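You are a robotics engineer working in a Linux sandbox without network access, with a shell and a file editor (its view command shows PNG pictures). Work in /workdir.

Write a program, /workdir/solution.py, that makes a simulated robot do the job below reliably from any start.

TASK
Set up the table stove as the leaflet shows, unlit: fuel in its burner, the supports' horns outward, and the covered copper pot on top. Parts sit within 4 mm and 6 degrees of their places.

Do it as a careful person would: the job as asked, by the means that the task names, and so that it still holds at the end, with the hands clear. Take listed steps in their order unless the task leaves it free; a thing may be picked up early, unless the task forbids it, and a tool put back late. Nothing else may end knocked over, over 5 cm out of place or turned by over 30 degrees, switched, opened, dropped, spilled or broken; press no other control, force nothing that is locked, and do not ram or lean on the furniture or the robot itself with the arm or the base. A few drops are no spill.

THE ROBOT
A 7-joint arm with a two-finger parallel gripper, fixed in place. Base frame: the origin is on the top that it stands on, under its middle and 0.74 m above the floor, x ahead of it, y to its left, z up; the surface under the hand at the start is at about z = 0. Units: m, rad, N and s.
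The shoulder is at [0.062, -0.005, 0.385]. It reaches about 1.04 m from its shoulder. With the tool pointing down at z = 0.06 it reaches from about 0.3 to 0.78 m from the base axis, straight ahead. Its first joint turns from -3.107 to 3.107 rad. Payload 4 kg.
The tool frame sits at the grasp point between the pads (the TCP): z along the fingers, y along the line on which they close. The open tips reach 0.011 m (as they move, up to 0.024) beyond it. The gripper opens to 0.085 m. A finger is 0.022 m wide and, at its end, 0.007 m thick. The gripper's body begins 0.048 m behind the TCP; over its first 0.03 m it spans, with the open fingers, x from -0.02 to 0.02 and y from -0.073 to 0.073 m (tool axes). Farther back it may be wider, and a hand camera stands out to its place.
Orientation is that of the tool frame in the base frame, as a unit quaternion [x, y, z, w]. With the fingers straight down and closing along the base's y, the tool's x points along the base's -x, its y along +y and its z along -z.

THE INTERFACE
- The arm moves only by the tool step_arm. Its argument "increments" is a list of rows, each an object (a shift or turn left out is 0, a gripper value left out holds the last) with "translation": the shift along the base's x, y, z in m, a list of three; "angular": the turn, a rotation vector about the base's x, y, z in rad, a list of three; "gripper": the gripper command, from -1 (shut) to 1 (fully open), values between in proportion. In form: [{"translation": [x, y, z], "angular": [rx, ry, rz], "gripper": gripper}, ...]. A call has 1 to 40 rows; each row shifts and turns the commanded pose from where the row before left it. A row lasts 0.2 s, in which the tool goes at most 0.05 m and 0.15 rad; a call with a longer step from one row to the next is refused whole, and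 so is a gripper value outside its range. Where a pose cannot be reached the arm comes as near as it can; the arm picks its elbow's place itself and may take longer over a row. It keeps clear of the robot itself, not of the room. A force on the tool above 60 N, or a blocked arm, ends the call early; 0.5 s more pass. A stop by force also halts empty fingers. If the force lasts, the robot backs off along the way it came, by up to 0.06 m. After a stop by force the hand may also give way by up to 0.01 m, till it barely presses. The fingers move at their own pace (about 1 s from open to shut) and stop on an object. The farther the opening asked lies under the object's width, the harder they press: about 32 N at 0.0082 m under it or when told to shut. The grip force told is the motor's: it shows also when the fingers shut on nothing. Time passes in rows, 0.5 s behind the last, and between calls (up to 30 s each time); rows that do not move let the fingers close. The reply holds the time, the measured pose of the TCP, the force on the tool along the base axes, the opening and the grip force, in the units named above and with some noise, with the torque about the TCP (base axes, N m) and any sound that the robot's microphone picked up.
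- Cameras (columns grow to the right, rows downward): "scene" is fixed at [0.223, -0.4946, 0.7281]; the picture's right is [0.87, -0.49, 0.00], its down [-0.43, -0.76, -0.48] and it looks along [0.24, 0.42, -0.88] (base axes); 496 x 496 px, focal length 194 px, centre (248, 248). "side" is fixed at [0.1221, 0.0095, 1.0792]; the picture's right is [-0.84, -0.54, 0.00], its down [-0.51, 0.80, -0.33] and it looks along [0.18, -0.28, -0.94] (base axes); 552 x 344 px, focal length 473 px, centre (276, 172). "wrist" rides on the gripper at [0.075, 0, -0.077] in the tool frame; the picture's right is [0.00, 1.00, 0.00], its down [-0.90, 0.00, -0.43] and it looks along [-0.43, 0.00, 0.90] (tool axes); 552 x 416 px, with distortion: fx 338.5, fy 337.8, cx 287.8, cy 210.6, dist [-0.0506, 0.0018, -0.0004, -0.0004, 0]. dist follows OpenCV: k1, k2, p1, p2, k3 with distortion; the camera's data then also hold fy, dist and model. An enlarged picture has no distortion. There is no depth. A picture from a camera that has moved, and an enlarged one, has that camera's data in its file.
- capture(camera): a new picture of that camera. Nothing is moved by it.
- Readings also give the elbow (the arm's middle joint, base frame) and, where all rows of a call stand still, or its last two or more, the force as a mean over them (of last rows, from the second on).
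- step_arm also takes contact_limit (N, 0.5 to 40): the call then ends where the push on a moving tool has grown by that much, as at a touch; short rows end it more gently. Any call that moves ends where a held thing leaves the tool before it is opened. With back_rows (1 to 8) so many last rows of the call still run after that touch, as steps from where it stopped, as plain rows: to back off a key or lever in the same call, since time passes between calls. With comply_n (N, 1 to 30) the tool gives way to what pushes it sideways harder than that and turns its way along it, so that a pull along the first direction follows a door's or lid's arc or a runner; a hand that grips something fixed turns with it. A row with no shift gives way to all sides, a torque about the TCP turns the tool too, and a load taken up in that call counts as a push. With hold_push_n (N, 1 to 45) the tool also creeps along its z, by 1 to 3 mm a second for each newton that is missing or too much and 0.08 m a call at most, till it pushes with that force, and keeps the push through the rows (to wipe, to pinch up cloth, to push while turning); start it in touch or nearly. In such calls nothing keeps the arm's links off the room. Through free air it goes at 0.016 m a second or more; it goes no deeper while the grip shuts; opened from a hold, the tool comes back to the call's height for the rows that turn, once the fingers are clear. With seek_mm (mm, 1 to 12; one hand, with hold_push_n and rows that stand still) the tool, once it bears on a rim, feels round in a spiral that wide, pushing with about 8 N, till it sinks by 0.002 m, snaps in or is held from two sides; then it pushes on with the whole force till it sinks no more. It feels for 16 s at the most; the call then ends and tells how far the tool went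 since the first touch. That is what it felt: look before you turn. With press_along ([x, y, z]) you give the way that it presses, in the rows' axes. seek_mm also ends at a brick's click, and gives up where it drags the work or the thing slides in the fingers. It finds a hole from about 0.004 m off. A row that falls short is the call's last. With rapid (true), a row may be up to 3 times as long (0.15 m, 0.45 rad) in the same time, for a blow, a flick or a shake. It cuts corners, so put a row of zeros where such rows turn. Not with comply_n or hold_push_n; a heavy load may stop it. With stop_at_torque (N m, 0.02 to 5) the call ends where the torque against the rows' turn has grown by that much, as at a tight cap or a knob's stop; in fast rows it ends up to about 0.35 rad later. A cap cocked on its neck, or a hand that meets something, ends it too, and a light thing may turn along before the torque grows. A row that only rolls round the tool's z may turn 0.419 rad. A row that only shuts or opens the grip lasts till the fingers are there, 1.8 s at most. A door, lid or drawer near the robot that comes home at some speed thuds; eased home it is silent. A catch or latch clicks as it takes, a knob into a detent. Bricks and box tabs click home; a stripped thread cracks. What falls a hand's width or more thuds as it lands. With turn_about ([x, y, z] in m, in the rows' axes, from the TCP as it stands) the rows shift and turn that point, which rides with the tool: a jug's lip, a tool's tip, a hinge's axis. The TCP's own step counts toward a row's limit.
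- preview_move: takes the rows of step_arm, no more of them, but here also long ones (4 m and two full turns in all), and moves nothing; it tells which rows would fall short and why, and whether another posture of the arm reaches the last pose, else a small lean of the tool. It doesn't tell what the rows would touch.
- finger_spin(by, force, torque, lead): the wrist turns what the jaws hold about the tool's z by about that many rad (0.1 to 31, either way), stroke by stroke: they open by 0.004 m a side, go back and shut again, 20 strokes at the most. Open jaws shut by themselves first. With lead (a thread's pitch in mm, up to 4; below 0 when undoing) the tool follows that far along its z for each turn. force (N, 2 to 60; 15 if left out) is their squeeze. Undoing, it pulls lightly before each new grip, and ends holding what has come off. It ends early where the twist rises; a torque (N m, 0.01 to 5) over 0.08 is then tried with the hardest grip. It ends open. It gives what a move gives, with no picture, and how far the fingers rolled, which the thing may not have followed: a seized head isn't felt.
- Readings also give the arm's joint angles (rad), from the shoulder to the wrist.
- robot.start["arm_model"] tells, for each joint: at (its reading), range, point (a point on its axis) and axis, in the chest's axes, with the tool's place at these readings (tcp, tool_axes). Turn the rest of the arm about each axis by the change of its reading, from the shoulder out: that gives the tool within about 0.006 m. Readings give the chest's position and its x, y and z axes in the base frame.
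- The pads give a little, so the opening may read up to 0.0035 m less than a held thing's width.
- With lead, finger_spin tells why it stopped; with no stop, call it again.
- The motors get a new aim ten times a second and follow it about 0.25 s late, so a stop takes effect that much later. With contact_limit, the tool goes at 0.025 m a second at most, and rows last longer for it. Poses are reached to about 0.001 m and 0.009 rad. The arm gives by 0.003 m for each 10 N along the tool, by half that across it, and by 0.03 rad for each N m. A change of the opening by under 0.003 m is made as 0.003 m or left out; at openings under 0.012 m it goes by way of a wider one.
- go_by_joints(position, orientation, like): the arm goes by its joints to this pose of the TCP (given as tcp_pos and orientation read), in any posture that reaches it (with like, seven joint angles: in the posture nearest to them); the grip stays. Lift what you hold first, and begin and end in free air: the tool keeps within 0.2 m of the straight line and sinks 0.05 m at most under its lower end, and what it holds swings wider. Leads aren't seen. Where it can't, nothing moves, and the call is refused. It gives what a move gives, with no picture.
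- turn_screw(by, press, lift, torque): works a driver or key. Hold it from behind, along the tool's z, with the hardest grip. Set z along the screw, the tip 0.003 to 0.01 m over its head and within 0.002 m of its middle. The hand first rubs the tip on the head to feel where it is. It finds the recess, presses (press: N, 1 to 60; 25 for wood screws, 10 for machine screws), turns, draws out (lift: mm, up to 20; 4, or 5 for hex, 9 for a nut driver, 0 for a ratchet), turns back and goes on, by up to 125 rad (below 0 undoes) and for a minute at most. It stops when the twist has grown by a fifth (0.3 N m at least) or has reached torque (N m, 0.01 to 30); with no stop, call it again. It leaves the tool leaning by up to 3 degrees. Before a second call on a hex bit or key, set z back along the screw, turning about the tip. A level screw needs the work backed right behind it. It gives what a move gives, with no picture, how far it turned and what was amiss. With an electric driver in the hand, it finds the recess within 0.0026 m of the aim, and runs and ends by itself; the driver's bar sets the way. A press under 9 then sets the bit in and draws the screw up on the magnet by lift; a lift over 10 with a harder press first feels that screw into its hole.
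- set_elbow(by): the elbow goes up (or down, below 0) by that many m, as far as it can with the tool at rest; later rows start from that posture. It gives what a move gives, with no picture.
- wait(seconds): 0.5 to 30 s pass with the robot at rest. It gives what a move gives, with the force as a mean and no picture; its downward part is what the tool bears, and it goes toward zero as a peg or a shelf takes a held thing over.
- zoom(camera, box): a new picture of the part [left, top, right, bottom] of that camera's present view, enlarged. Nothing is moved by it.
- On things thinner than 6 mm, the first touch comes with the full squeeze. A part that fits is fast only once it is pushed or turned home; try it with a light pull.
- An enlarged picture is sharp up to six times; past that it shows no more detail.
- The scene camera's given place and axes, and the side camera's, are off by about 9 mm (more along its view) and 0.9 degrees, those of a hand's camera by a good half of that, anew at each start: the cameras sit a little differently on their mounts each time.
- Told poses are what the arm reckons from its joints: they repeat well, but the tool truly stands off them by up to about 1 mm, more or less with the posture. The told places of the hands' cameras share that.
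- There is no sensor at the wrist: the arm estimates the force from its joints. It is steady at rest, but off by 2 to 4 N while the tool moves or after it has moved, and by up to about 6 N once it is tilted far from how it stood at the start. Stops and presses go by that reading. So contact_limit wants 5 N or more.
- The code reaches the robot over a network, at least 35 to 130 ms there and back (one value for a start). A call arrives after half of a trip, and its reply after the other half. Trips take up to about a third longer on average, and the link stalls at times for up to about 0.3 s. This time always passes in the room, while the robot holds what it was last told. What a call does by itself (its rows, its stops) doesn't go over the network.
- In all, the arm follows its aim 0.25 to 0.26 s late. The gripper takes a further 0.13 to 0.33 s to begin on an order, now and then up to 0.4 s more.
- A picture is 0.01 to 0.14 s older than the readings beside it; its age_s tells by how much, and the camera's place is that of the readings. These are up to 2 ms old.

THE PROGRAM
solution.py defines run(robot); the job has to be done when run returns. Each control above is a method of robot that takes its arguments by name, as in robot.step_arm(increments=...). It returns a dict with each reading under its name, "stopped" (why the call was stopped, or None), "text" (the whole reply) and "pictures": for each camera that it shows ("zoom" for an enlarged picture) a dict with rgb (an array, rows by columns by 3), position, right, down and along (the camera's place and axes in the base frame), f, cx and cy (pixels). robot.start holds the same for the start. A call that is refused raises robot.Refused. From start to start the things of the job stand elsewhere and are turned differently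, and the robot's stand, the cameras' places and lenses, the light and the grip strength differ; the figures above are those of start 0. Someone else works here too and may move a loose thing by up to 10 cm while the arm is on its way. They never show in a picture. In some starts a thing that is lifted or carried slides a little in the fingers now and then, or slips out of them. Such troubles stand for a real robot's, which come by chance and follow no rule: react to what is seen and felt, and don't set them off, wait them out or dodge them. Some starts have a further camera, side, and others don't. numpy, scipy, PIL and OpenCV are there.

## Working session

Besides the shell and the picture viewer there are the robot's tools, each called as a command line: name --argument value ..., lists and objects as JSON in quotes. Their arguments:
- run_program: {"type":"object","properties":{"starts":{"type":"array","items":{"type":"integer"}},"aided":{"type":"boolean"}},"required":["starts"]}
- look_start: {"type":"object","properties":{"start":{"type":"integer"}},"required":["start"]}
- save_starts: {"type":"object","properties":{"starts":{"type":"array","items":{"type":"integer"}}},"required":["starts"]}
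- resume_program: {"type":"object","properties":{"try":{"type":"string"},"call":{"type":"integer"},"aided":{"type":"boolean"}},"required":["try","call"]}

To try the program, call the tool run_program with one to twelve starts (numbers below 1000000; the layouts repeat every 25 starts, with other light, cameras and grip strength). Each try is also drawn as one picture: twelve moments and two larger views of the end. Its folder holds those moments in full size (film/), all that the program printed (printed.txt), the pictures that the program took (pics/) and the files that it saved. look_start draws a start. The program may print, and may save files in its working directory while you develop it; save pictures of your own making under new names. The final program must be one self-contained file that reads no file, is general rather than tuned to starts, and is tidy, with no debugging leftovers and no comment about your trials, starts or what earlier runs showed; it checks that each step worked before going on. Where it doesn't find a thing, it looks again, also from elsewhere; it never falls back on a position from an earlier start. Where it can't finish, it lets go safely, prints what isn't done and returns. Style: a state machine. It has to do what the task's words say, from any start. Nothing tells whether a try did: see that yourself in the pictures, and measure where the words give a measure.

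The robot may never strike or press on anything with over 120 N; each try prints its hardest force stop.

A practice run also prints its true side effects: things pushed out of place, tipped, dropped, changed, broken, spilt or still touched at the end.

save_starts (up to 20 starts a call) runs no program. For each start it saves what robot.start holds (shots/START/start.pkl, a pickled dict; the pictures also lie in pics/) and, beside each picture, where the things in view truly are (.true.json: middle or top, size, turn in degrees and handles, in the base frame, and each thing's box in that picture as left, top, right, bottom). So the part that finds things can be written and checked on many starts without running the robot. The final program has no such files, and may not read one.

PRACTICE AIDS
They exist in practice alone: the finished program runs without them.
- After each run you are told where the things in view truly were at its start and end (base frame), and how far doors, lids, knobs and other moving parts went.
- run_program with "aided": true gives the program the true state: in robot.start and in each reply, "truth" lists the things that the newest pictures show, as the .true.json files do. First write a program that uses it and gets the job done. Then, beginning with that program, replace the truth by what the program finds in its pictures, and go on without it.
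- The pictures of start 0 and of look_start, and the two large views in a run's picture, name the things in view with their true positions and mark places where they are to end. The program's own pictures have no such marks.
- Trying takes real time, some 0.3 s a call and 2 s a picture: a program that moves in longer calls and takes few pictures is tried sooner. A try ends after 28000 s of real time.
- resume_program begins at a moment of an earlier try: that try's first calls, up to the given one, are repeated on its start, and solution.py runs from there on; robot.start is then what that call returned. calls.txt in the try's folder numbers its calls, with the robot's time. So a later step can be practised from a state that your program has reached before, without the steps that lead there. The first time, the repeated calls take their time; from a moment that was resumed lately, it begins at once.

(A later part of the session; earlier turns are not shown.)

```bash
cd /workdir && cat src/e_plan.py src/b_parts.py
```

```text
# ---------------------------------------------------------------- the leaflet's steps

@dataclasses.dataclass(frozen=True)
class Step:
    """How one part is held and where it goes. Heights of the grip count from the part's underside."""
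    shape: Shape
    seats: list            # its poses on the stove that will do
    entry: float           # how far above its seat it begins to go in
    caught: float          # how far above its seat it is surely in
    play: float            # how far off the middle it may be held as it goes in
    width: float           # between the pads, holding it
    opening: float         # between the pads, before and after
    pinch: float           # the height of the middle of the grip
    tips: float            # the least height of the finger tips
    wall: float = 0.0      # the radius of the wall that it is held by, if it is
    flare: float = 0.0     # how far that wall leans out
    tilts: tuple = (0, 12, 22, 32, 42)
    yaws: tuple = tuple(range(0, 360, 15))


def turned_seats(height, yaws=range(0, 360, 15)):
    return [at(z=height) @ turn(z=yaw * DEG) for yaw in yaws]


BY_EDGES = Step(SUPPORT, STOVE_SLOTS, entry=15.5, caught=7, play=0.4, width=32, opening=48, pinch=68, tips=58, yaws=(90, 270))
BY_FACES = dataclasses.replace(BY_EDGES, width=7.5, opening=26, yaws=(0, 180))
STEPS = [
    Step(CUP, turned_seats(34), entry=7, caught=3, play=0.7, width=50, opening=70, pinch=18, tips=10),
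    Step(BLOCK, turned_seats(43.5), entry=15, caught=7, play=0.9, width=37, opening=56, pinch=23, tips=17),
    Step(SPREADER, turned_seats(34), entry=30, caught=3, play=0.6, width=70, opening=OPEN, pinch=26, tips=14),
    *[BY_EDGES] * 4,
    Step(RING, turned_seats(96.3), entry=10, caught=3, play=0.7, width=16, opening=38, pinch=8, tips=2,
         wall=62, tilts=(0, 10, 20)),
    Step(POT, turned_seats(101, (90, 270)), entry=9.5, caught=4, play=0.8, width=5, opening=30, pinch=44, tips=30,
         wall=70, flare=10.5 * DEG, tilts=(0, 12, 22, 32)),
    Step(LID, turned_seats(150), entry=7, caught=3, play=0.8, width=30, opening=56, pinch=26.5, tips=16),
]
APPROACH = 70.0
NUDGES = 0, 0, 2.2, -2.2, 4.5, -4.5  # along the pads, from try to try


# ---------------------------------------------------------------- grasps and ways

def grasps(step, tilts, pinch):
    """Tool poses, in the part's frame, that hold it."""
    for tilt in sorted({side * tilt * DEG for tilt in tilts for side in (1, -1)}):
        depth = np.clip((step.pinch - step.tips - 11 * abs(np.sin(tilt))) / max(np.cos(tilt), 0.5), 4, 15)
        behind = at(z=depth - tip_reach(step.width))
        for yaw in np.multiply(step.yaws, DEG):
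            if step.wall:
                for side in (1, -1):
                    yield turn(z=yaw) @ at(step.wall, 0, pinch) @ turn(y=step.flare) @ facing(side * np.pi / 2, tilt) @ behind
            else:
                yield at(z=pinch) @ facing(yaw, tilt) @ behind


def fallen_grasps(step, part):
    """Grasps for a part that has fallen over, as deep as the ground under it allows."""
    for share in (1, 0.75, 0.5):
        for grasp in grasps(step, range(0, 181, 15), share * step.pinch):
            pose = part.pose @ grasp
            if pose[2, 2] < -0.45 and abs(pose[2, 1]) < (0.72 if step.shape is SUPPORT else 0.1):
                deep = pose @ at(z=6)
                lift = max(part.bottom + 1.5 - apply(deep, hand_points(round(step.width)))[:, 2].min(), 0)
                if lift < 16:
                    yield inverse(part.pose) @ at(z=lift) @ deep


def touches(part):
    """Tool poses at which the shut fingers' tips bear on the part's top, and what each costs."""
    for along in (0, -0.35, 0.35, -0.7, 0.7):
        spot = (part.middle + along * part.shape.reach * part.pose[:3, 2]) * [1, 1, 0]
        plumb = spot + np.outer(np.arange(0, 150), [0, 0, 1])
        for top in plumb[part.distance(plumb) < 0.5][-1:]:
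            for yaw, tilt in itertools.product(np.arange(0, 360, 15) * DEG, np.arange(-45, 46, 15) * DEG):
                yield 3 * abs(along), at(*top) @ at(z=11 * abs(np.sin(tilt))) @ facing(yaw, tilt) @ at(z=-tip_reach(0))


def ways_out(part, things):
    """Shifts over the table that are free for the part, and what each costs: the more room they win, the less."""

    def room(shift):
        points = apply(part.pose, part.shape.outline) + shift
        return np.min([thing.distance(points) for thing in things], 0)

    least = min(room(0).min(), 2) - 2
    for way in circle(1, 0, 10 * DEG)[:, :3]:
        for far in itertools.takewhile(lambda far: room(far * way).min() > least, range(10, 151, 10)):
            if far % 30 == 0:
                shift, gaps = far * way, room(far * way)
                out_of_reach = abs(length((part.middle + shift - SHOULDER_POINT)[:2]) - 450)
                yield (far / 8 + out_of_reach / 4 - np.minimum(gaps, 70).mean() - min(gaps.min(), 40)) / 10, shift


def resting_places(shape, ways, hold, spots):
    """Poses in which a held part can be left on the table, and what each costs.

    Upright is best; else it should lie across the arm's reach, where the hand can lean along it.
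    """
    square = turn(z=-np.arctan2(hold[1, 1], hold[1, 0]))
    for spot, rest, yaw, side in itertools.product(spots, ways, np.arange(0, 360, 30) * DEG, (0, np.pi)):
        laid = Thing(shape, turn(z=yaw) @ rest @ turn(z=side) @ square)
        pose = at(*(spot - laid.middle)[:2], -laid.bottom) @ laid.pose
        yield 10 * between(pose[:3, 2], [0, 0, 1]) + 4 * abs(pose[:2, 2] @ unit(spot - SHOULDER_POINT)[:2]), pose


def clearance(points, things):
    """How near the points come to the things and to the table, up to 40 mm; the last axis but one is searched."""
    gaps = np.minimum(points[..., 2], 40.0)
    for thing in things:
        near = length(points - thing.middle) < thing.shape.reach + 40
        if near.any():
            gaps[near] = np.minimum(gaps[near], thing.distance(points[near]))
    return gaps.min(-1)


def along_way(points, start, end):
    """The tool's points at poses between two that lie close together."""
    count = int(length(end[:3, 3] - start[:3, 3]) / 8) + 2
    return np.linspace(apply(start, points), apply(end, points), count)


def contortion(joints):
    """What a posture costs: an elbow off to the side, a wrist bent backward, and joints near their ends."""
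    return 2 * abs(joints[2]) + 1.5 * (joints[5] < 0) + 4 * np.maximum(0.25 - spare(joints)[[1, 3, 5, 6]], 0).sum()


def awkwardness(pose, joints, before):
    """What a pose costs: the way to it, a leaning hand, and the posture."""
    return 0.4 * np.abs(joints - before).max() + 6 * between(pose[:3, 2], [0, 0, -1]) ** 2 + contortion(joints)


def cheapest(options, rate, enough):
    """The option with the least sum of its own cost, given beside it, and of a further one that is slow to reckon.

    The search ends once `enough` options have proved possible.
    """
    best, least = None, np.inf
    for cost, option in sorted(options, key=first):
        if cost >= least or not enough:
            break
        cost += rate(option)
        enough -= cost < np.inf
        if cost < least:
            best, least = option, cost
    return best, least


def tightness(gap, least):
    return np.inf if gap < least else 12 / (gap + 2)


def plan_route(arm, goal, points, things, floor):
    """Poses that lead the tool's points to the goal, clear of the things and, between the ends, above the floor."""

    def gaps_along(poses):
        joints = [arm.joints if pose is arm.pose else posture(pose) for pose in poses]
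        if any(angles is None for angles in joints):
            return np.array([40, -np.inf, 40])
        way = np.vstack([np.linspace(a, b, int(np.abs(b - a).max() / 0.035) + 2) for a, b in zip(joints, joints[1:])])
        return clearance(np.array([np.vstack([apply(tool_pose(angles), points), elbow_points(angles)]) for angles in way]), things)

    def is_clear(poses, wanted):
        gaps = gaps_along(poses)
        return gaps.min() > min(wanted, gaps[0], gaps[-1]) - 2

    def toward_free_ring(pose, pull, radius):
        return at(*pull * unit(around_arm(radius, azimuth(pose[:3, 3])) - pose[:3, 3] * [1, 1, 0])) @ pose

    def climb(pose, height):
        """From a pose up to the height: straight, aslant, or first out from under what overhangs it."""
        lift = height - apply(pose, points)[:, 2].min()
        if lift < 4:
            return [pose]
        aside = [toward_free_ring(pose, pull, 450) for pull in (0, 25, 50, 100)]
        ways = [[pose, at(z=lift) @ low] for low in aside] + [[pose, low, at(z=lift) @ low] for low in aside[1:]]
        ways = [(way, gaps_along(way)) for way in ways if posture(way[-1]) is not None]
        return next((way for wanted in (22, 8) for way, gaps in ways
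                     if gaps[-1] > wanted and gaps.min() > min(wanted / 2, gaps[0]) - 2), None)

    def crossing(start, end, pull):
        joints = arm.joints if start is arm.pose else posture(start)
        change = posture(end) - joints
        count = int(max(abs(change[0]) / 1.0, abs(change[3]) / 0.6, pull > 0)) + 1
        poses = [toward_free_ring(tool_pose(joints + change * k / count), pull, 300) for k in range(1, count)]
        for pose, height in zip(poses, np.linspace(start[2, 3], end[2, 3], count + 1)[1:]):
            pose[2, 3] = max(pose[2, 3], height)
        return [start, *(pose for pose in poses if posture(pose) is not None), end]

    if posture(goal) is None:
        return None
    if length(goal[:2, 3] - arm.pose[:2, 3]) < 50 and is_clear([arm.pose, goal], 15):
        return [goal]
    for height in floor + np.array([0, 25, 50, 90, 140, 200]):
        up, down = climb(arm.pose, height), climb(goal, height)
        for pull in (0, 90) if up and down else ():
            across = crossing(up[-1], down[-1], pull)
            if is_clear(across, 22):
                return up[1:] + across[1:-1] + down[::-1]
    return None


# ---------------------------------------------------------------- the kit

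PLATE_TOP, RACK_TOP = 33.8, 22.0
RACK_SLOTS = [at(1, y, 6.5) for y in (-63, -21, 21, 63)]
STOVE_SLOTS = [turn(z=k * np.pi / 2) @ at(66, 0, 18.3) for k in range(4)]


def openings(slots):
    return [apply(slot, np.array([(-13, -5, 15.5), (11, -5, 15.5), (11, 5, 15.5), (-13, 5, 15.5)])) for slot in slots]


def pot_handles():
    half = np.array([(70, 22.5, 42.4), (95.5, 20, 48), (99.2, 16, 48.8)])
    return [Wire('brass', np.vstack([half, half[::-1] * [1, -1, 1]]) * [side, 1, 1], 2.9) for side in (1, -1)]


BASE = Shape('stove base', np.pi / 2, [
    box('iron', (-83.5, 83.5), (-83.5, 83.5), (11.6, PLATE_TOP)),
    box('walnut', (-95, 95), (-95, 95), (1.3, 11.6)),
    Turned('iron', [(27.4, PLATE_TOP), (31, PLATE_TOP), (31, 39.6), (27.4, 39.6)], (2, 3))], openings(STOVE_SLOTS))
CUP = Shape('fuel cup', 0, [
    Turned('steel', [(0, 0), (25, 0), (25, 24), (22, 24), (22, 9.3), (0, 9.3)], (1, 2, 3))])
BLOCK = Shape('fuel block', 0, [
    Turned('pink', [(0, 0), (17.3, 0), (18.3, 1), (18.3, 25.3), (17.2, 27), (0, 27)], (2, 3))])
SPREADER = Shape('flame spreader', 0, [
    Turned('brass', [(32, 0), (35, 0), (35, 36), (16.1, 43.3), (7.4, 43.3), (7.4, 52), (0, 52), (0, 41), (16, 41),
                     (32, 34)], (1, 2, 3, 5))])
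SUPPORT = Shape('pot support', 2 * np.pi, [
    Slab('iron', [(-11.9, 1.6), (-10.3, 0), (8.3, 0), (9.9, 1.6), (9.9, 15.5), (15.9, 15.5), (15.9, 87.5), (9.3, 87.5),
                  (5.4, 82.6), (5.4, 77.5), (-15.9, 77.5), (-14.9, 15.5), (-11.9, 15.5)], (-3.65, 3.65))])
RING = Shape('trivet ring', 0, [
    Turned('steel', [(54, 0), (69.9, 0), (69.9, 11.6), (67.95, 14), (55.2, 14), (54, 12.8)], (2, 3, 4))])
POT_BODY = Shape('pot body', 0, [
    Turned('copper', [(0, 0), (52, 0), (52, 9), (61, 9), (66.5, 14), (74.4, 56), (70.7, 56), (62.8, 17), (48.2, 11.6),
                      (46.3, 3.8), (0, 3.8)], (5, 6, 7, 8, 9))])
POT = Shape('copper pot', np.pi, POT_BODY.solids + pot_handles())
LID = Shape('wooden pot lid', 0, [
    Turned('beech', [(0, 0), (67, 0), (67, 6.3), (75.2, 6.3), (75.2, 13.6), (0, 13.6)], soft=(3, 4)),
    Turned('walnut', [(0, 13.6), (11, 13.6), (14.7, 21.9), (14.7, 31.8), (13.5, 34), (0, 34)], (4,), soft=(2, 3))])
LEAFLET = Shape('leaflet', 2 * np.pi, [Slab('paper', [(-96.5, 0), (96, 0), (55, 265)], (-210, 210))])
RACK = Shape('support holder', np.pi, [box('beech', (-30, 30), (-85, 85), (0.7, RACK_TOP))], openings(RACK_SLOTS))
STAND = Shape('robot stand', 2 * np.pi, [
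    box('iron', (-90, 122), (-150, 216), (67, 102)), Turned('iron', [(0, 0), (122, 0), (122, 67), (0, 67)])])
POST = Shape('post', 0, [Turned('iron', [(0, 0), (45, 0), (45, 600), (0, 600)])])

# The table's corners, and the walls behind it and at its end, as seen from the leaflet.
TABLE_LOW, TABLE_HIGH = np.array([-690, -560, 0]), np.array([95, 900, 0])
WALLS = Shape('walls', 2 * np.pi, [box('paper', (TABLE_HIGH[0], 400), (-900, 1500), (0, 1200)),
                                   box('paper', (-1500, 400), (-900, TABLE_LOW[1]), (0, 1200))])


def rack_with(slots):
    shape = RACK
    for slot in slots:
        shape = shape.plus(SUPPORT, slot)
    return shape


def rests(shape, ground):
    """The poses in which a part may come to rest on level ground."""
    turns = {CUP: [(90, 0), (180, 0)], BLOCK: [(90, 0)], SPREADER: [(90, 0), (150, 0)], SUPPORT: [(90, 0), (0, 90)]}
    tipped = [turn(x * DEG, y * DEG) for x, y in [(0, 0), *turns.get(shape, [])]]
    return [at(z=ground - apply(pose, shape.corners)[:, 2].min()) @ pose for pose in tipped]
```

```bash
cd /workdir && cat show.py && rm -f v/a.png && python show.py 021_start348:26,28,31,84 && sed -n 1,400p src/d_vision.py | grep -n "^def \|^class \|    def "
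```

```text
"show.py RUN:i,j .. : the known things (and the held part) drawn on these captures"
from dv import *
import os
if os.path.exists('v/a.png'): os.remove('v/a.png')
I=[]; k=int(os.environ.get('K',1)); crop=os.environ.get('CROP')
for a in sys.argv[1:]:
    run,ii=a.split(':'); S={e['i']:e for e in snaps(run)}
    for i in eval('np.r_['+ii+']'):
        i=min(n for n in S if n>=i); e=S[i]; j=job_of(e); v=snap_view(e)
        T=[t for t in j.things() if t not in j.fixtures]; nxt=S.get(min([n for n in S if n>i] or [i]))
        part=None if j.hold is None else Thing(j.step.shape,e['tool']@(nxt['hold'] if nxt['hold'] is not None else j.hold))
        im=draw(v,[part],T,k=k,crop=int(crop),gamma=1.8) if crop and part else draw(v,T+([part] if part else []),k=k,gamma=1.8)
        im=np.ascontiguousarray(im); cv2.putText(im,run[9:]+' #%d %s'%(i,e['state']),(3,16),0,.6,(0,255,255),2); I.append(im)
mont(I,'v/a.png',3,552,416)
23:def shades_of(rgb):
28:def table_shade(rgb, known):
37:    def near(tints):
45:def told_pose(picture):
50:class View:
53:    def __init__(self, picture, table=None, tool=None, camera=None, width=OPEN):
68:    def eye(self):
71:    def pixels(self, points, pose=None):
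80:    def frames(self, pixels):
83:    def in_line(self, point, height):
87:    def pixel_size(self, point):
90:    def shows(self, points, things):
110:    def within(self, points, margin=0):
116:    def muting(self, things, *covers):
132:    def sample(self, image, pixels):
138:    def likeness(self, material):
147:    def edginess(self, slack):
158:    def novelty(self, material, ground, fixtures):
167:    def edge_points(self, thing, others):
176:    def edge_scores(self, pixels, normals, weights, slack):
182:    def match(self, points, normals, window):
197:    def correspondences(self, thing, others, window):
202:    def patches(self, thing, others):
214:    def colour_match(self, thing, others, shifts=np.zeros((1, 3))):
223:    def edge_match(self, thing, others):
229:    def share_in_sight(self, thing, others):
236:def robust_solve(misses, weights, start, spread, scale):
249:def fit(views, thing, others, pivot, spread, windows=(6, 4, 2.5, 2)):
256:        def misses(six):
266:def calibrate(views, base, camera):
274:        def misses(both):
287:def square_grid(half, step):
292:def peaks(appeal, spots, apart, least, count):
300:def candidates(view, thing, centre, reach, count):
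317:def suspects(view, novelty, shape, centre, reach):
326:def guesses(view, thing, others, spot, leeway, count):
348:def distinct(rated, count, distance, angle):
357:def slipped_poses(view, thing, others, grip, sags):
370:def tumbled_poses(views, shape, others, spot):
391:def fit_held(view, part, others, pads, by_wall):
396:    def refined(pose, spread):
```

```bash
cd /workdir && cat src/d_vision.py
```

```text
# ---------------------------------------------------------------- pictures

# Each material's shades as (middle, spread) of log(red / green), log(blue / green) and log(green), less the table's.
SHADES = {
    'table': [((0.0, 0.0, -0.1), (0.06, 0.07, 0.9))],
    'paper': [((0.14, 0.08, 0.2), (0.07, 0.09, 0.7))],
    'steel': [((0.14, 0.11, 0.1), (0.09, 0.11, 1.2)), ((0.06, 0.17, 0.1), (0.07, 0.1, 1.1))],
    'iron': [((0.17, 0.05, -0.85), (0.08, 0.1, 0.75)), ((0.18, -0.1, -1.5), (0.2, 0.24, 0.55)),
             ((0.08, 0.12, -0.7), (0.07, 0.08, 0.4))],
    'pink': [((0.57, 0.22, -0.3), (0.2, 0.15, 1.2))],
    'brass': [((0.35, -1.0, -0.6), (0.22, 0.6, 1.6))],
    'copper': [((0.59, -0.29, -0.5), (0.13, 0.15, 1.1)), ((0.85, -0.55, -1.3), (0.33, 0.35, 0.9))],
    'beech': [((0.39, -0.25, -0.55), (0.1, 0.17, 1.1))],
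    'walnut': [((0.41, -0.05, -0.85), (0.16, 0.16, 0.55))],
}
SURE, GOOD, LIKELY, FAIR, POOR, FAINT = 0.7, 0.55, 0.45, 0.35, 0.25, 0.18  # how well a thing matches a picture
TABLE_GREEN = (-0.13, -0.15, 4.8)
RAY_STEPS = np.concatenate([np.arange(1, 40, 1.5), 40 * 1.05 ** np.arange(44)])


def shades_of(rgb):
    logs = np.log(rgb + 4)
    return np.stack([logs[..., 0] - logs[..., 1], logs[..., 2] - logs[..., 1], logs[..., 1]], -1)


def table_shade(rgb, known):
    """The shade of the table top: the picture's commonest like the known one or, in light of any warmth, its greenest."""
    shades = shades_of(cv2.blur(rgb, (5, 5)))[::5, ::5].reshape(-1, 3)
    warmth, green = np.array(list(itertools.product(np.linspace(-1, 1, 25), np.linspace(-1, 1, 11)))).T
    if known is None:
        expected, spans, odds = np.float32(TABLE_GREEN), (0.36, 0.125), np.exp(2 * green - 3 * warmth ** 2)
    else:
        expected, spans, odds = known, (0.06, 0.05), np.exp(-2 * green ** 2 - 2 * warmth ** 2)

    def near(tints):
        return (length(shades[:, :2] - tints[..., None, :2]) < 0.05) & (shades[:, 2] > expected[2] - 1)

    groups = near(expected[:2] + np.outer(warmth, [1, -1]) * spans[0] - np.outer(green, [1, 1]) * spans[1])
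    best = groups[np.argmax(groups.sum(1) * odds)]
    return np.median(shades[near(np.median(shades[best], 0))], 0) if best.mean() > 0.05 else expected


def told_pose(picture):
    axes = np.stack([picture[name] for name in ('right', 'down', 'along')], 1)
    return at(*np.multiply(picture['position'], 1000)) @ turn(*Rotation.from_matrix(axes).as_rotvec())


class View:
    """One picture. For the hand's camera: with the tool's pose, the camera's pose on it and the fingers' opening."""

    def __init__(self, picture, table=None, tool=None, camera=None, width=OPEN):
        self.rgb = cv2.GaussianBlur(picture['rgb'].astype(np.float32), (0, 0), 0.7)
        self.size = np.array(self.rgb.shape[1::-1])
        self.focal = np.array([picture['f'], picture.get('fy', picture['f'])])
        self.centre = np.array([picture['cx'], picture['cy']]) - 0.5
        self.bend = picture.get('dist', np.zeros(5))
        self.pose = told_pose(picture) if tool is None else tool @ camera
        self.tool, self.width = tool, width
        self.table = table_shade(self.rgb, table)
        self.grain = max(float(np.median(length(self.rgb[:, 1:] - self.rgb[:, :-1]))), 1.1)
        self.heed = np.ones(self.rgb.shape[:2], np.float32)
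        self.bare = self.heed.copy()
        self.maps = {}

    @property
    def eye(self):
        return self.pose[:3, 3]

    def pixels(self, points, pose=None):
        seen = apply(inverse(self.pose if pose is None else pose), points)
        depth = np.maximum(seen[..., 2], 1)
        x, y = np.clip(seen[..., 0] / depth, -1.6, 1.6), np.clip(seen[..., 1] / depth, -1.6, 1.6)
        k1, k2, p1, p2, _ = self.bend
        square = x * x + y * y
        gain = 1 + square * (k1 + k2 * square) + 2 * (p2 * x + p1 * y)
        return np.stack([x * gain + p2 * square, y * gain + p1 * square], -1) * self.focal + self.centre

    def frames(self, pixels):
        return ((pixels >= 3) & (pixels < self.size - 4)).all(-1)

    def in_line(self, point, height):
        """The point at this height that the picture shows at the same place."""
        return point + (self.eye - point) * (height - point[2]) / (self.eye[2] - point[2])

    def pixel_size(self, point):
        return length(point - self.eye) / self.focal[0]

    def shows(self, points, things):
        """Which points lie in the picture, hidden neither by these things nor by the fingers."""
        shown = self.frames(self.pixels(points))
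        start = points[shown]
        way, far = unit(self.eye - start), length(self.eye - start)
        free = np.ones(len(start), bool)
        for thing in things:
            foot = np.clip(((thing.middle - start) * way).sum(1), 0, far)
            near = np.flatnonzero(free & (length(start + foot[:, None] * way - thing.middle) < thing.shape.reach + 2))
            steps = RAY_STEPS[RAY_STEPS < foot[near].max(initial=0) + thing.shape.reach]
            steps = np.minimum(steps, far[near, None] - 40)
            gaps = thing.distance(start[near, None] + way[near, None] * steps[..., None])
            free[near] = (gaps > np.minimum(0.04 * steps, 1.5) - 0.35).all(1)
        if self.tool is not None:
            steps = np.minimum(np.arange(45, 140, 3), far[:, None])
            rays = apply(inverse(self.tool), self.eye - way[:, None] * steps[..., None])
            free &= finger_distance(rays, self.width).min(1, initial=np.inf) > 1.5
        shown[shown] = free
        return shown

    def within(self, points, margin=0):
        """Which pixels lie within the outline of these points."""
        outline, mask = cv2.convexHull(self.pixels(points).round().astype(np.int32)), np.zeros(self.heed.shape, np.uint8)
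        cv2.fillConvexPoly(mask, outline, 1)
        return cv2.polylines(mask, [outline], True, 1, 2 * margin + 1) > 0

    def muting(self, things, *covers):
        """A copy of the view that pays no heed to these things, where the covers leave them in sight."""
        view = copy.copy(self)
        view.heed, view.bare = self.heed.copy(), self.bare.copy()
        view.maps = {key: image for key, image in self.maps.items() if key in SHADES}
        for thing in things:
            for solid in thing.shape.solids:
                view.bare[self.within(apply(thing.pose, solid.corners(10)))] = 0
            points, normals, _ = self.edge_points(thing, [*covers, *(other for other in things if other is not thing)])
            reach = normals[:, ::-1] * [1, -1] * 3 * max(1, thing.shape.radius / 60)
            lines = np.stack([self.pixels(points) - reach, self.pixels(points) + reach], 1)
            cv2.polylines(view.heed, lines.round().astype(np.int32), False, 0, 4)
            for hole in thing.shape.holes:
                cv2.fillConvexPoly(view.heed, self.pixels(apply(thing.pose, hole)).round().astype(np.int32), 0)
        return view

    def sample(self, image, pixels):
        pixels = pixels.astype(np.float32)
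        if not pixels.size:
            return np.zeros(pixels.shape[:-1] + image.shape[2:])
        return cv2.remap(image, pixels[..., 0], pixels[..., 1], cv2.INTER_LINEAR, borderMode=cv2.BORDER_REPLICATE)

    def likeness(self, material):
        """How much each pixel looks like the material, from 0 to 1."""
        if material not in self.maps:
            shades = shades_of(cv2.GaussianBlur(self.rgb, (0, 0), 0.8)) - self.table
            apart = np.min([(((shades - np.float32(middle)) / np.float32(spread)) ** 2).sum(-1)
                            for middle, spread in SHADES[material]], 0)
            self.maps[material] = 1 / (1 + np.minimum(apart, 100) ** 3)
        return self.maps[material]

    def edginess(self, slack):
        """How clear an edge lies within `slack` pixels of each pixel, for eight directions laid side by side."""
        if slack not in self.maps:
            across, down = (cv2.Sobel(self.rgb, -1, dx, dy, scale=1 / 8) for dx, dy in ((1, 0), (0, 1)))
            slopes = np.array([length(across * np.float32(np.cos(a)) + down * np.float32(np.sin(a)))
                               for a in np.arange(8) * np.pi / 8])
            clear = np.maximum(slopes - 1.5 * np.roll(slopes, 4, 0), 0) / (slopes + 2 * self.grain) * self.heed
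            spread = np.ones((slack + 1, slack + 1), np.uint8)
            self.maps[slack] = np.hstack([cv2.GaussianBlur(cv2.dilate(layer, spread), (0, 0), slack / 2) for layer in clear])
        return self.maps[slack]

    def novelty(self, material, ground, fixtures):
        """How much each pixel looks like the rim of a new thing of this material, on the ground or on a muted thing."""
        slope = np.hypot(*(length(cv2.Sobel(self.rgb, -1, dx, dy, scale=1 / 8)) for dx, dy in ((1, 0), (0, 1))))
        colour = np.maximum(cv2.erode(self.likeness(material), np.ones((2, 2))), 0.15 * self.bare)
        fingers = [apply(self.tool, box_points(*box, 50) * [1, side, 1]) for box in finger_boxes(self.width) for side in (1, -1)]
        hidden = [self.within(points, 5) for points in fingers + [fixture.corners for fixture in fixtures]]
        rims = np.clip(slope / self.grain / 2 - 1, 0, 1) * self.heed * cv2.dilate(colour, np.ones((6, 6)))
        return rims * self.within(ground) * ~np.any(hidden, 0)

    def edge_points(self, thing, others):
        """Visible points on a thing's edges: their places, their normals in the picture and their weights."""
        step = 5 * max(1, thing.shape.radius / 60) * self.pixel_size(thing.middle)
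        edges = carry_edges(thing.pose, thing.shape.edges(apply(inverse(thing.pose), self.eye), step))
        edges = edges[self.shows(edges[:, :3], [thing, *others])]
        along = self.pixels(edges[:, :3] + edges[:, 3:] / 2) - self.pixels(edges[:, :3] - edges[:, 3:] / 2)
        heed = np.maximum(self.sample(self.heed, self.pixels(edges[:, None, :3]))[:, 0], 0.25)
        return edges[:, :3], unit(along)[:, ::-1] * [1, -1], np.minimum(length(along) / 5, 1) * heed

    def edge_scores(self, pixels, normals, weights, slack):
        """For each of several placings of a thing's edge points, how much of an edge lies near them."""
        layer = np.round(np.arctan2(normals[:, 1], normals[:, 0]) / (np.pi / 8)) % 8
        edges = self.sample(self.edginess(slack), pixels + layer[:, None] * [self.size[0], 0]) * self.frames(pixels)
        return edges @ weights / (weights.sum() + 3)

    def match(self, points, normals, window):
        """For each edge point the likeliest edge in the picture along its normal: how far off, and how surely one."""
        steps = np.arange(-window - 1, window + 1.01, 0.5)
        line = self.pixels(points)[:, None] + steps[:, None] * normals[:, None]
        along = (normals[:, ::-1] * [1, -1])[:, None]
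        profile = sum(self.sample(self.rgb, line + k * along) for k in (-2, -1, 0, 1, 2)) / 5
        slope = length(profile[:, 2:] - profile[:, :-2])
        before, here, after, steps = slope[:, :-2], slope[:, 1:-1], slope[:, 2:], steps[2:-2]
        peaks = (here > before) & (here >= after) & (self.sample(self.heed, line[:, 2:-2]) > 0.5)
        appeal = np.sqrt(here) * np.exp(-0.5 * (steps / (0.6 * window)) ** 2) * peaks
        best = np.arange(len(points)), appeal.argmax(1)
        fraction = (before[best] - after[best]) / np.minimum(before[best] - 2 * here[best] + after[best], -1e-6)
        sureness = np.clip(here[best] / self.grain / 2 - 0.5, 0, 1) * (appeal[best] > 0)
        return steps[best[1]] + 0.25 * np.clip(fraction, -1, 1), sureness

    def correspondences(self, thing, others, window):
        points, normals, weights = self.edge_points(thing, others)
        away, sureness = self.match(points, normals, window)
        return points, normals, self.pixels(points) + away[:, None] * normals, weights * sureness

    def patches(self, thing, others):
        """Visible points on a thing's faces, by material, and on the ground close round it."""
        groups = [(material, apply(thing.pose, skin)) for material, skin in thing.shape.skins]
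        groups = [(material, points[thing.distance(points + 2 * unit(self.eye - points)) > 1]) for material, points in groups]
        corners = apply(thing.pose, thing.shape.outline)
        ground = corners + unit((corners - thing.middle) * [1, 1, 0]) * max(5, thing.shape.reach / 8)
        ground[:, 2] = corners[:, 2].min() + 0.5
        groups.append((None, ground))
        shown = self.shows(np.vstack([points for _, points in groups]), [thing, *others])
        shown = np.split(shown, np.cumsum([len(points) for _, points in groups]))
        return [(material, points[mask]) for (material, points), mask in zip(groups, shown)]

    def colour_match(self, thing, others, shifts=np.zeros((1, 3))):
        """For each shift of the thing: how far its faces have their colour, and how far the ground round it has, too."""
        *faces, (_, ground) = self.patches(thing, others)
        inside = np.hstack([self.sample(self.likeness(material), self.pixels(points + shifts[:, None]))
                            for material, points in faces])
        around = self.pixels(ground + shifts[:, None])
        outside = self.sample(self.likeness(thing.shape.material), around) * self.sample(self.bare, around)
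        return inside.sum(1) / (inside.shape[1] + 3), outside.sum(1) / (outside.shape[1] + 3)

    def edge_match(self, thing, others):
        """The share of a thing's visible edges that the picture has."""
        points, normals, weights = self.edge_points(thing, others)
        away, sureness = self.match(points, normals, 2.5)
        return (weights * sureness / (1 + (away / 1.2) ** 4)).sum() / (weights.sum() + 3)

    def share_in_sight(self, thing, others):
        corners = apply(thing.pose, thing.shape.outline)
        return self.shows(corners + [0, 0, 1], others).mean()


# ---------------------------------------------------------------- fitting shapes to pictures

def robust_solve(misses, weights, start, spread, scale):
    """The parameters, in units of their expected `spread` about zero, that make the misses (pixels) small."""
    spread, scaled = np.asarray(spread, float), np.array(start, float)
    free = np.flatnonzero(spread)
    for _ in range(4):
        miss = misses(scaled * spread)
        slopes = np.stack([(misses((scaled + 1e-3 * np.eye(len(spread))[k]) * spread) - miss) / 1e-3 for k in free], 1)
        trust = weights / (1 + (miss / scale) ** 2) ** 2 / (4 * scale ** 2)
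        scaled[free] -= np.linalg.solve(slopes.T @ (slopes * trust[:, None]) + np.eye(len(free)),
                                        slopes.T @ (miss * trust) + scaled[free])
    return scaled


def fit(views, thing, others, pivot, spread, windows=(6, 4, 2.5, 2)):
    """Moves a thing, in the axes of `pivot` and by about `spread`, till its edges lie on those in the views."""
    own, scaled = inverse(pivot) @ thing.pose, np.zeros(6)
    for window in windows:
        found = [view.correspondences(thing, others, window) for view in views]
< truncated lines 254-266 >
...mera):
    """Refines the camera's pose on the hand and the base's place together, from views of the base from several sides."""
    spread = np.array([5, 5, 15, 0.01, 0.01, 0.01, 10, 10, 0, 0, 0, 0.1])
    begun, scaled = base.pose, np.zeros(12)
    for window in (3, 2.5, 2, 2):
        found = [view.correspondences(base, [], window) for view in views]
        local = [apply(inverse(base.pose), points) for points, *_ in found]

        def misses(both):
            mounted, place = camera @ offset(both[:6]), begun @ offset(both[6:])
            return np.concatenate([((view.pixels(apply(place, points), view.tool @ mounted) - goals) * normals).sum(1)
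                                   for view, points, (_, normals, goals, _) in zip(views, local, found)])

        for scale in (8, 3, window / 3):
            scaled = robust_solve(misses, np.concatenate([f[3] for f in found]), scaled, spread, scale)
        base.pose = begun @ offset((scaled * spread)[6:])
        for view in views:
            view.pose = view.tool @ camera @ offset((scaled * spread)[:6])
    return camera @ offset((scaled * spread)[:6])


def square_grid(half, step):
    steps = np.arange(-int(half / step), int(half / step) + 1) * step
    return np.stack(np.broadcast_arrays(steps[:, None], steps, 0.0), -1)


def peaks(appeal, spots, apart, least, count):
    found = []
    while len(found) < count and appeal.max() > least:
        found.append(spots[np.unravel_index(appeal.argmax(), appeal.shape)])
        appeal = np.where(length(spots - found[-1]) < apart, 0, appeal)
    return found


def candidates(view, thing, centre, reach, count):
    """The spots within reach of the centre where a patch of the thing's colour and size lies, best first."""
    shape, cell = thing.shape, max(thing.shape.reach / 12, 3)
    faces = apply(thing.pose, shape.skins[0][1]) - thing.middle * [1, 1, 0]
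    faces = faces[thing.distance(faces + thing.middle * [1, 1, 0] + [0, 0, 2]) > 1]
    radii = length(square_grid(1.25 * shape.reach + 2 * cell, cell))
    inner = np.histogram(length(faces[:, :2]), np.arange(0, radii.max() + 2 * cell, cell))[0]
    inner = cv2.blur((inner / (np.arange(len(inner)) + 0.5))[(radii / cell).astype(int)], (2, 2))
    outer = 1.0 * ((inner < 0.05 * inner.max()) & (radii < 1.25 * length(faces[:, :2]).max() + 2 * cell))
    spots = square_grid(reach + shape.reach, cell) + [*centre[:2], faces[:, 2].mean()]
    pixels = view.pixels(spots)
    colour = np.where(view.frames(pixels), view.sample(view.likeness(shape.material), pixels), 0.2)
    appeal = cv2.filter2D(colour, -1, inner / inner.sum() - outer / outer.sum())
    appeal[length(spots[..., :2] - centre[:2]) > reach] = 0
    return peaks(appeal, spots, 0.7 * shape.reach, 0.15, count)


def suspects(view, novelty, shape, centre, reach):
    """The spots, a little above the table, round which the view shows most that is new, over the size of the shape."""
    spots = square_grid(reach, 2) + [*centre[:2], 10]
    pixels = view.pixels(spots)
    appeal = cv2.GaussianBlur(view.sample(novelty, pixels) * view.frames(pixels), (0, 0), 0.3 * shape.reach)
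    appeal[appeal < cv2.dilate(appeal, np.ones((5, 5)))] = 0
    return peaks(appeal, spots, shape.reach, max(0.015, 0.4 * appeal.max()), 3)


def guesses(view, thing, others, spot, leeway, count):
    """The likeliest turns and places of a thing that rests as it does now, within `leeway` of the spot."""
    shape = thing.shape
    step = max(shape.reach / 12, 1.5 * view.pixel_size(spot))
    shifts = square_grid(leeway, step).reshape(-1, 3)
    slack = 2 if step < 3 * view.pixel_size(spot) else 4
    period = shape.period if abs(thing.pose[2, 2]) > 0.99 else 2 * np.pi
    turns = np.arange(0, period + 1e-6, 1.5 * step / shape.reach)
    found = []
    for angle in turns:
        trial = Thing(shape, at(*spot) @ turn(z=angle) @ at(*-thing.middle[:2]) @ thing.pose)
        points, normals, weights = view.edge_points(trial, others)
        inside, outside = view.colour_match(trial, others, shifts)
        scores = view.edge_scores(view.pixels(points + shifts[:, None]), normals, weights, slack) + inside - outside
        found.append((scores.max(), angle, at(*shifts[scores.argmax()]) @ trial.pose))
    best = []
    for _, angle, pose in sorted(found, key=first, reverse=True):
        if len(best) < count and all(abs(wrap((angle - other) * 2 * np.pi / period)) > 1 for other, _ in best):
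            best.append((angle, pose))
    return [pose for _, pose in best]


def distinct(rated, count, distance, angle):
    """The best of some rated poses, none of them much like another."""
    best = []
    for _, pose in sorted(rated, key=first, reverse=True):
        if len(best) < count and not any(alike(pose, other, distance, angle) for other in best):
            best.append(pose)
    return best


def slipped_poses(view, thing, others, grip, sags):
    """The likeliest poses of a thing that may have slid down and swung between the pads, whose axes `grip` gives."""
    points, normals, weights = view.edge_points(thing, others)
    points, normals, weights = (values[::len(points) // 90 + 1] for values in (points, normals, weights))
    shifts = np.array(list(itertools.product([0], (-1, 0, 1), np.arange(-6, 19, 1.0))))
    found = []
    for swing, sag in itertools.product(np.arange(-33, 34, 1.5) * DEG, sags):
        turned = turn(sag, swing) @ inverse(grip)
        scores = view.edge_scores(view.pixels(apply(grip, apply(turned, points) + shifts[:, None])), normals, weights, 4)
        found += [(scores[k], grip @ at(*shifts[k]) @ turned @ thing.pose) for k in np.argsort(-scores)[:4]]
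    return distinct(found, 8, 2, 2.5 * DEG)


def tumbled_poses(views, shape, others, spot):
    """The likeliest poses of a thing that may lean any way near the spot, by all the views together."""
    middles = (square_grid(45, 3)[..., None, :] + np.outer(np.arange(9, 75, 3), [0, 0, 1])).reshape(-1, 3) + spot * [1, 1, 0]
    middles = middles[np.min([other.distance(middles) for other in others], 0) > 1]
    centre, cells, found = middles.mean(0), [], []
    for view in views:
        shifts, index = np.unique(np.round((view.pixels(middles) - view.pixels(centre)) / 4) * 4, axis=0, return_inverse=True)
        cells.append((view, shifts[:, None], index.ravel(), view.likeness(shape.material) * view.heed))
    for lean in np.arange(7.5, 90, 15) * DEG:
        for direction, roll in itertools.product(circle(np.sin(lean), 0, 0.26)[:, :3], np.arange(0, 180, 15) * DEG):
            trial = Thing(shape, at(*centre) @ turn(*lean * unit(direction)) @ turn(z=roll) @ at(*-shape.middle))
            scores = 0
            for view, shifts, index, colour in cells:
                points, normals, weights = view.edge_points(trial, [])
                faces = view.pixels(apply(trial.pose, shape.skins[0][1][::4]))
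                scores = scores + (view.edge_scores(view.pixels(points[::2]) + shifts, normals[::2], weights[::2], 6)
                                   + 0.5 * view.sample(colour, faces + shifts).mean(1))[index]
            found.append((scores.max(), at(*middles[scores.argmax()] - centre) @ trial.pose))
    return distinct(found, 14, 12, 25 * DEG)


def fit_held(view, part, others, pads, by_wall):
    """Corrects the pose of a part between the pads. It counts as slid or swung only where the picture plainly says so."""
    grip = pads @ turn(y=np.arctan2(-pads[2, 0], -pads[2, 2]))
    seating = np.array([0.3, 0.8, 0.3, 0.02, 0, 0.02])

    def refined(pose, spread):
        thing = fit([view], Thing(part.shape, pose), others, grip, spread, (5, 3, 2))
        return view.edge_match(thing, others), thing.pose

    kept, pose = refined(part.pose, seating)
    trials = [pose, pose @ HALF_TURN] if part.shape is SUPPORT else [pose]
    if kept < 0.8:
        trials += slipped_poses(view, Thing(part.shape, pose), others, grip, np.arange(-3, 4, 1.5) * DEG if by_wall else [0])
    slid, moved = max((refined(trial, seating + [0, 0, 1, 0, 0.03, 0]) for trial in trials), key=first)
    part.pose = moved if slid > kept + 0.1 else pose
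    fit_held.log = kept, slid, moved  # DEV
    return max(kept, slid)


def find_handles(view, pot, others):
    """Turns the pot about its axis to where the view shows its handles. Tells whether it does show them."""
    core = np.vstack([handle.core(4) for handle in POT.solids[1:]])
    poses = [pot.pose @ turn(z=angle * DEG) for angle in range(-90, 90)]
    points = np.array([apply(pose, core) for pose in poses])
    shown = view.shows(points.reshape(-1, 3), [Thing(POT_BODY, pot.pose), *others]).reshape(points.shape[:2])
    brass = view.sample(view.likeness('brass'), view.pixels(points))
    scores = ((brass - 0.5 * brass[shown].mean() - 0.25) * shown).mean(1) if shown.any() else np.zeros(len(poses))
    scores = sum(np.roll(scores, k) for k in (-2, -1, -1, 0, 0, 0, 1, 1, 2)) / 9
    find_handles.log = scores  # DEV
    if scores.max() > 0.08:
        pot.pose = poses[scores.argmax()]
    return scores.max() > 0.08


def settle(view, thing, others, leeway=6.0):
    """Slides and turns a resting thing onto its edges in the view. Tells how well it then matches, from 0 to 1."""
    widest = np.clip(leeway / view.pixel_size(thing.middle), 3, 14)
    is_round = thing.shape is POT or thing.shape.period == 0 and abs(thing.pose[2, 2]) > 0.99
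    turning = 0 if is_round else leeway / thing.shape.reach
    fit([view], thing, others, at(*thing.middle), [leeway, leeway, 0, 0, 0, turning], np.geomspace(widest, 2, 4))
    if thing.shape is POT:
        find_handles(view, thing, others)
    return agreement(view, thing, others)


def agreement(view, thing, others):
    inside, _ = view.colour_match(thing, others)
    return view.edge_match(thing, others) * min(1.5 * inside[0], 1)


def examine(view, shape, rest, others, spots, leeway):
    """Looks near the spots for a shape that rests in this way, at any turn. Gives how good the best match is, and the thing."""
    best = 0, None
    for spot in spots:
        for pose in guesses(view, Thing(shape, rest), others, spot * [1, 1, 0], leeway * shape.reach, 2):
            thing = Thing(shape, pose)
            quality = settle(view, thing, others, max(shape.reach / 12, 3))
            quality *= min(view.share_in_sight(thing, others) / 0.6, 1)
            if quality > best[0]:
                best = quality, thing
        if best[0] > SURE:
            break
    return best


def detect(view, shape, rest, others, centre, reach):
    return examine(view, shape, rest, others, candidates(view, Thing(shape, rest), centre, reach, 3), 0.4)


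def is_counted(thing, others):
    """Whether the thing stands where one of its kind is known to stand as a part of another thing."""
    return any(length(apply(other.pose @ solid.pose, thing.shape.middle) - thing.middle) < 12 for other in others
               for solid in other.shape.solids if isinstance(solid, Moved) and solid.solid is thing.shape.solids[0])


def locate(views, sightings, others):
    """Fits what single views suggest to them all: resting as it was seen or, if that is plainly better, leaning.

    Gives how well each trial matches, and the thing.
    """

    def refined(thing, leaning, windows=(9, 6, 4, 2.5, 2)):
        spread = [8, 8, 10, 0.25, 0.25, 0.15] if leaning else [6, 6, 0, 0, 0, 0.15]
        if leaning and thing.shape.reach > 60:
            windows = (22, 16, 12, 9) + windows
        trial = fit(views, Thing(thing.shape, thing.pose), others, at(*thing.middle), spread, windows)
        in_slot = trial.shape is SUPPORT and trial.pose[2, 2] > 0.97
        corners = apply(trial.pose, trial.shape.corners[trial.shape.corners[:, 2] > 15]) if in_slot else trial.corners
        gap = min(trial.bottom, *(other.distance(corners).min() for other in others))
        doubt = 0.07 * leaning + 0.03 * max(abs(gap) - 2, 0) + 0.3 * is_counted(trial, others)
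        weights = [view.share_in_sight(trial, others) + 0.2 for view in views]
        return np.average([agreement(view, trial, others) for view in views], weights=weights) - doubt, trial, leaning

    def tipped(view, thing, axes, lift=0):
        pose = at(*thing.middle) @ axes @ at(*-thing.middle) @ thing.pose
        height = thing.middle[2] + thing.bottom - Thing(thing.shape, pose).bottom + lift
        return Thing(thing.shape, at(*view.in_line(thing.middle, height) - thing.middle) @ pose)

    found = [refined(thing, False) for _, _, thing in sightings]
    if max(found, key=first)[0] < SURE:
        leans = [(turn(*0.35 * direction), 0) for direction in circle(1, 0, 1)[:, :3]] + [(UPRIGHT, 0), (UPRIGHT, 20)]
        found += [refined(tipped(view, thing, *lean), True) for _, view, thing in sightings[:4] for lean in leans]
    quality, best, _ = max(found, key=first)
    if best.shape is SUPPORT:
        if quality < GOOD:
            found += [refined(Thing(SUPPORT, pose), True) for pose in tumbled_poses(views[1:], SUPPORT, others, best.middle)]
        for _, best, leaning in sorted(found, key=first, reverse=True)[:1 if quality > GOOD else 6]:
            found += [refined(tipped(views[0], best, turn(*np.pi * axis)), leaning, (6, 4, 2.5, 2)) for axis in best.pose[:3, :3].T]
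    return [entry[:2] for entry in found]


def detect_leaflet(views, base):
    """The leaflet's board near the base: paper all over its face, and none before it or beside it."""
    foot, top = np.insert(LEAFLET.solids[0].outline[[0, 2]], 1, 0, 1)
    face = [foot + (top - foot) * up + (0, y, 0) for up in (0.03, 0.2, 0.45, 0.7, 0.97) for y in np.linspace(-202, 202, 7)]
    around = [foot + (-10, y, 0) for y in np.linspace(-200, 200, 14)]
    around += [foot + (top - foot) * up + (0, y, 0) for up in np.linspace(0, 0.9, 7) for y in (-220, 220)]
    points = np.array(face + around)
    worth = np.repeat([(1, -2), (-1, 0.1)], [len(face), len(around)], 0)

    def best_of(origin, turns, shifts, blur):
        images = [cv2.blur(np.dstack([view.likeness('paper'), view.likeness('table')]), (blur, blur)) for view in views]
        found = []
        for angle in turns:
            axes, scores = origin @ turn(z=angle), 0
            for view, image in zip(views, images):
                pixels = view.pixels(apply(axes, points + shifts[:, None]))
                scores = scores + ((view.sample(image, pixels) * worth).sum(-1) * view.frames(pixels)).sum(-1)
            scores = np.where(apply(axes, shifts) @ axes[:3, 0] > 400, scores, 0)
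            found.append((scores.max(), axes @ at(*shifts[scores.argmax()])))
        return max(found, key=first)

    behind = square_grid(200, 15).reshape(-1, 3) * [1, 2, 0] + [360, 0, 0]
    _, pose = best_of(base.pose, np.arange(0, 360, 5) * DEG, behind, 15)
    _, pose = best_of(pose, np.arange(-8, 9, 2) * DEG, square_grid(40, 4).reshape(-1, 3) * [1, 3, 0], 7)
    score, pose = best_of(pose, np.arange(-2, 3) * DEG, square_grid(12, 3).reshape(-1, 3), 5)
    return Thing(LEAFLET, pose) if score > 10 else None
```

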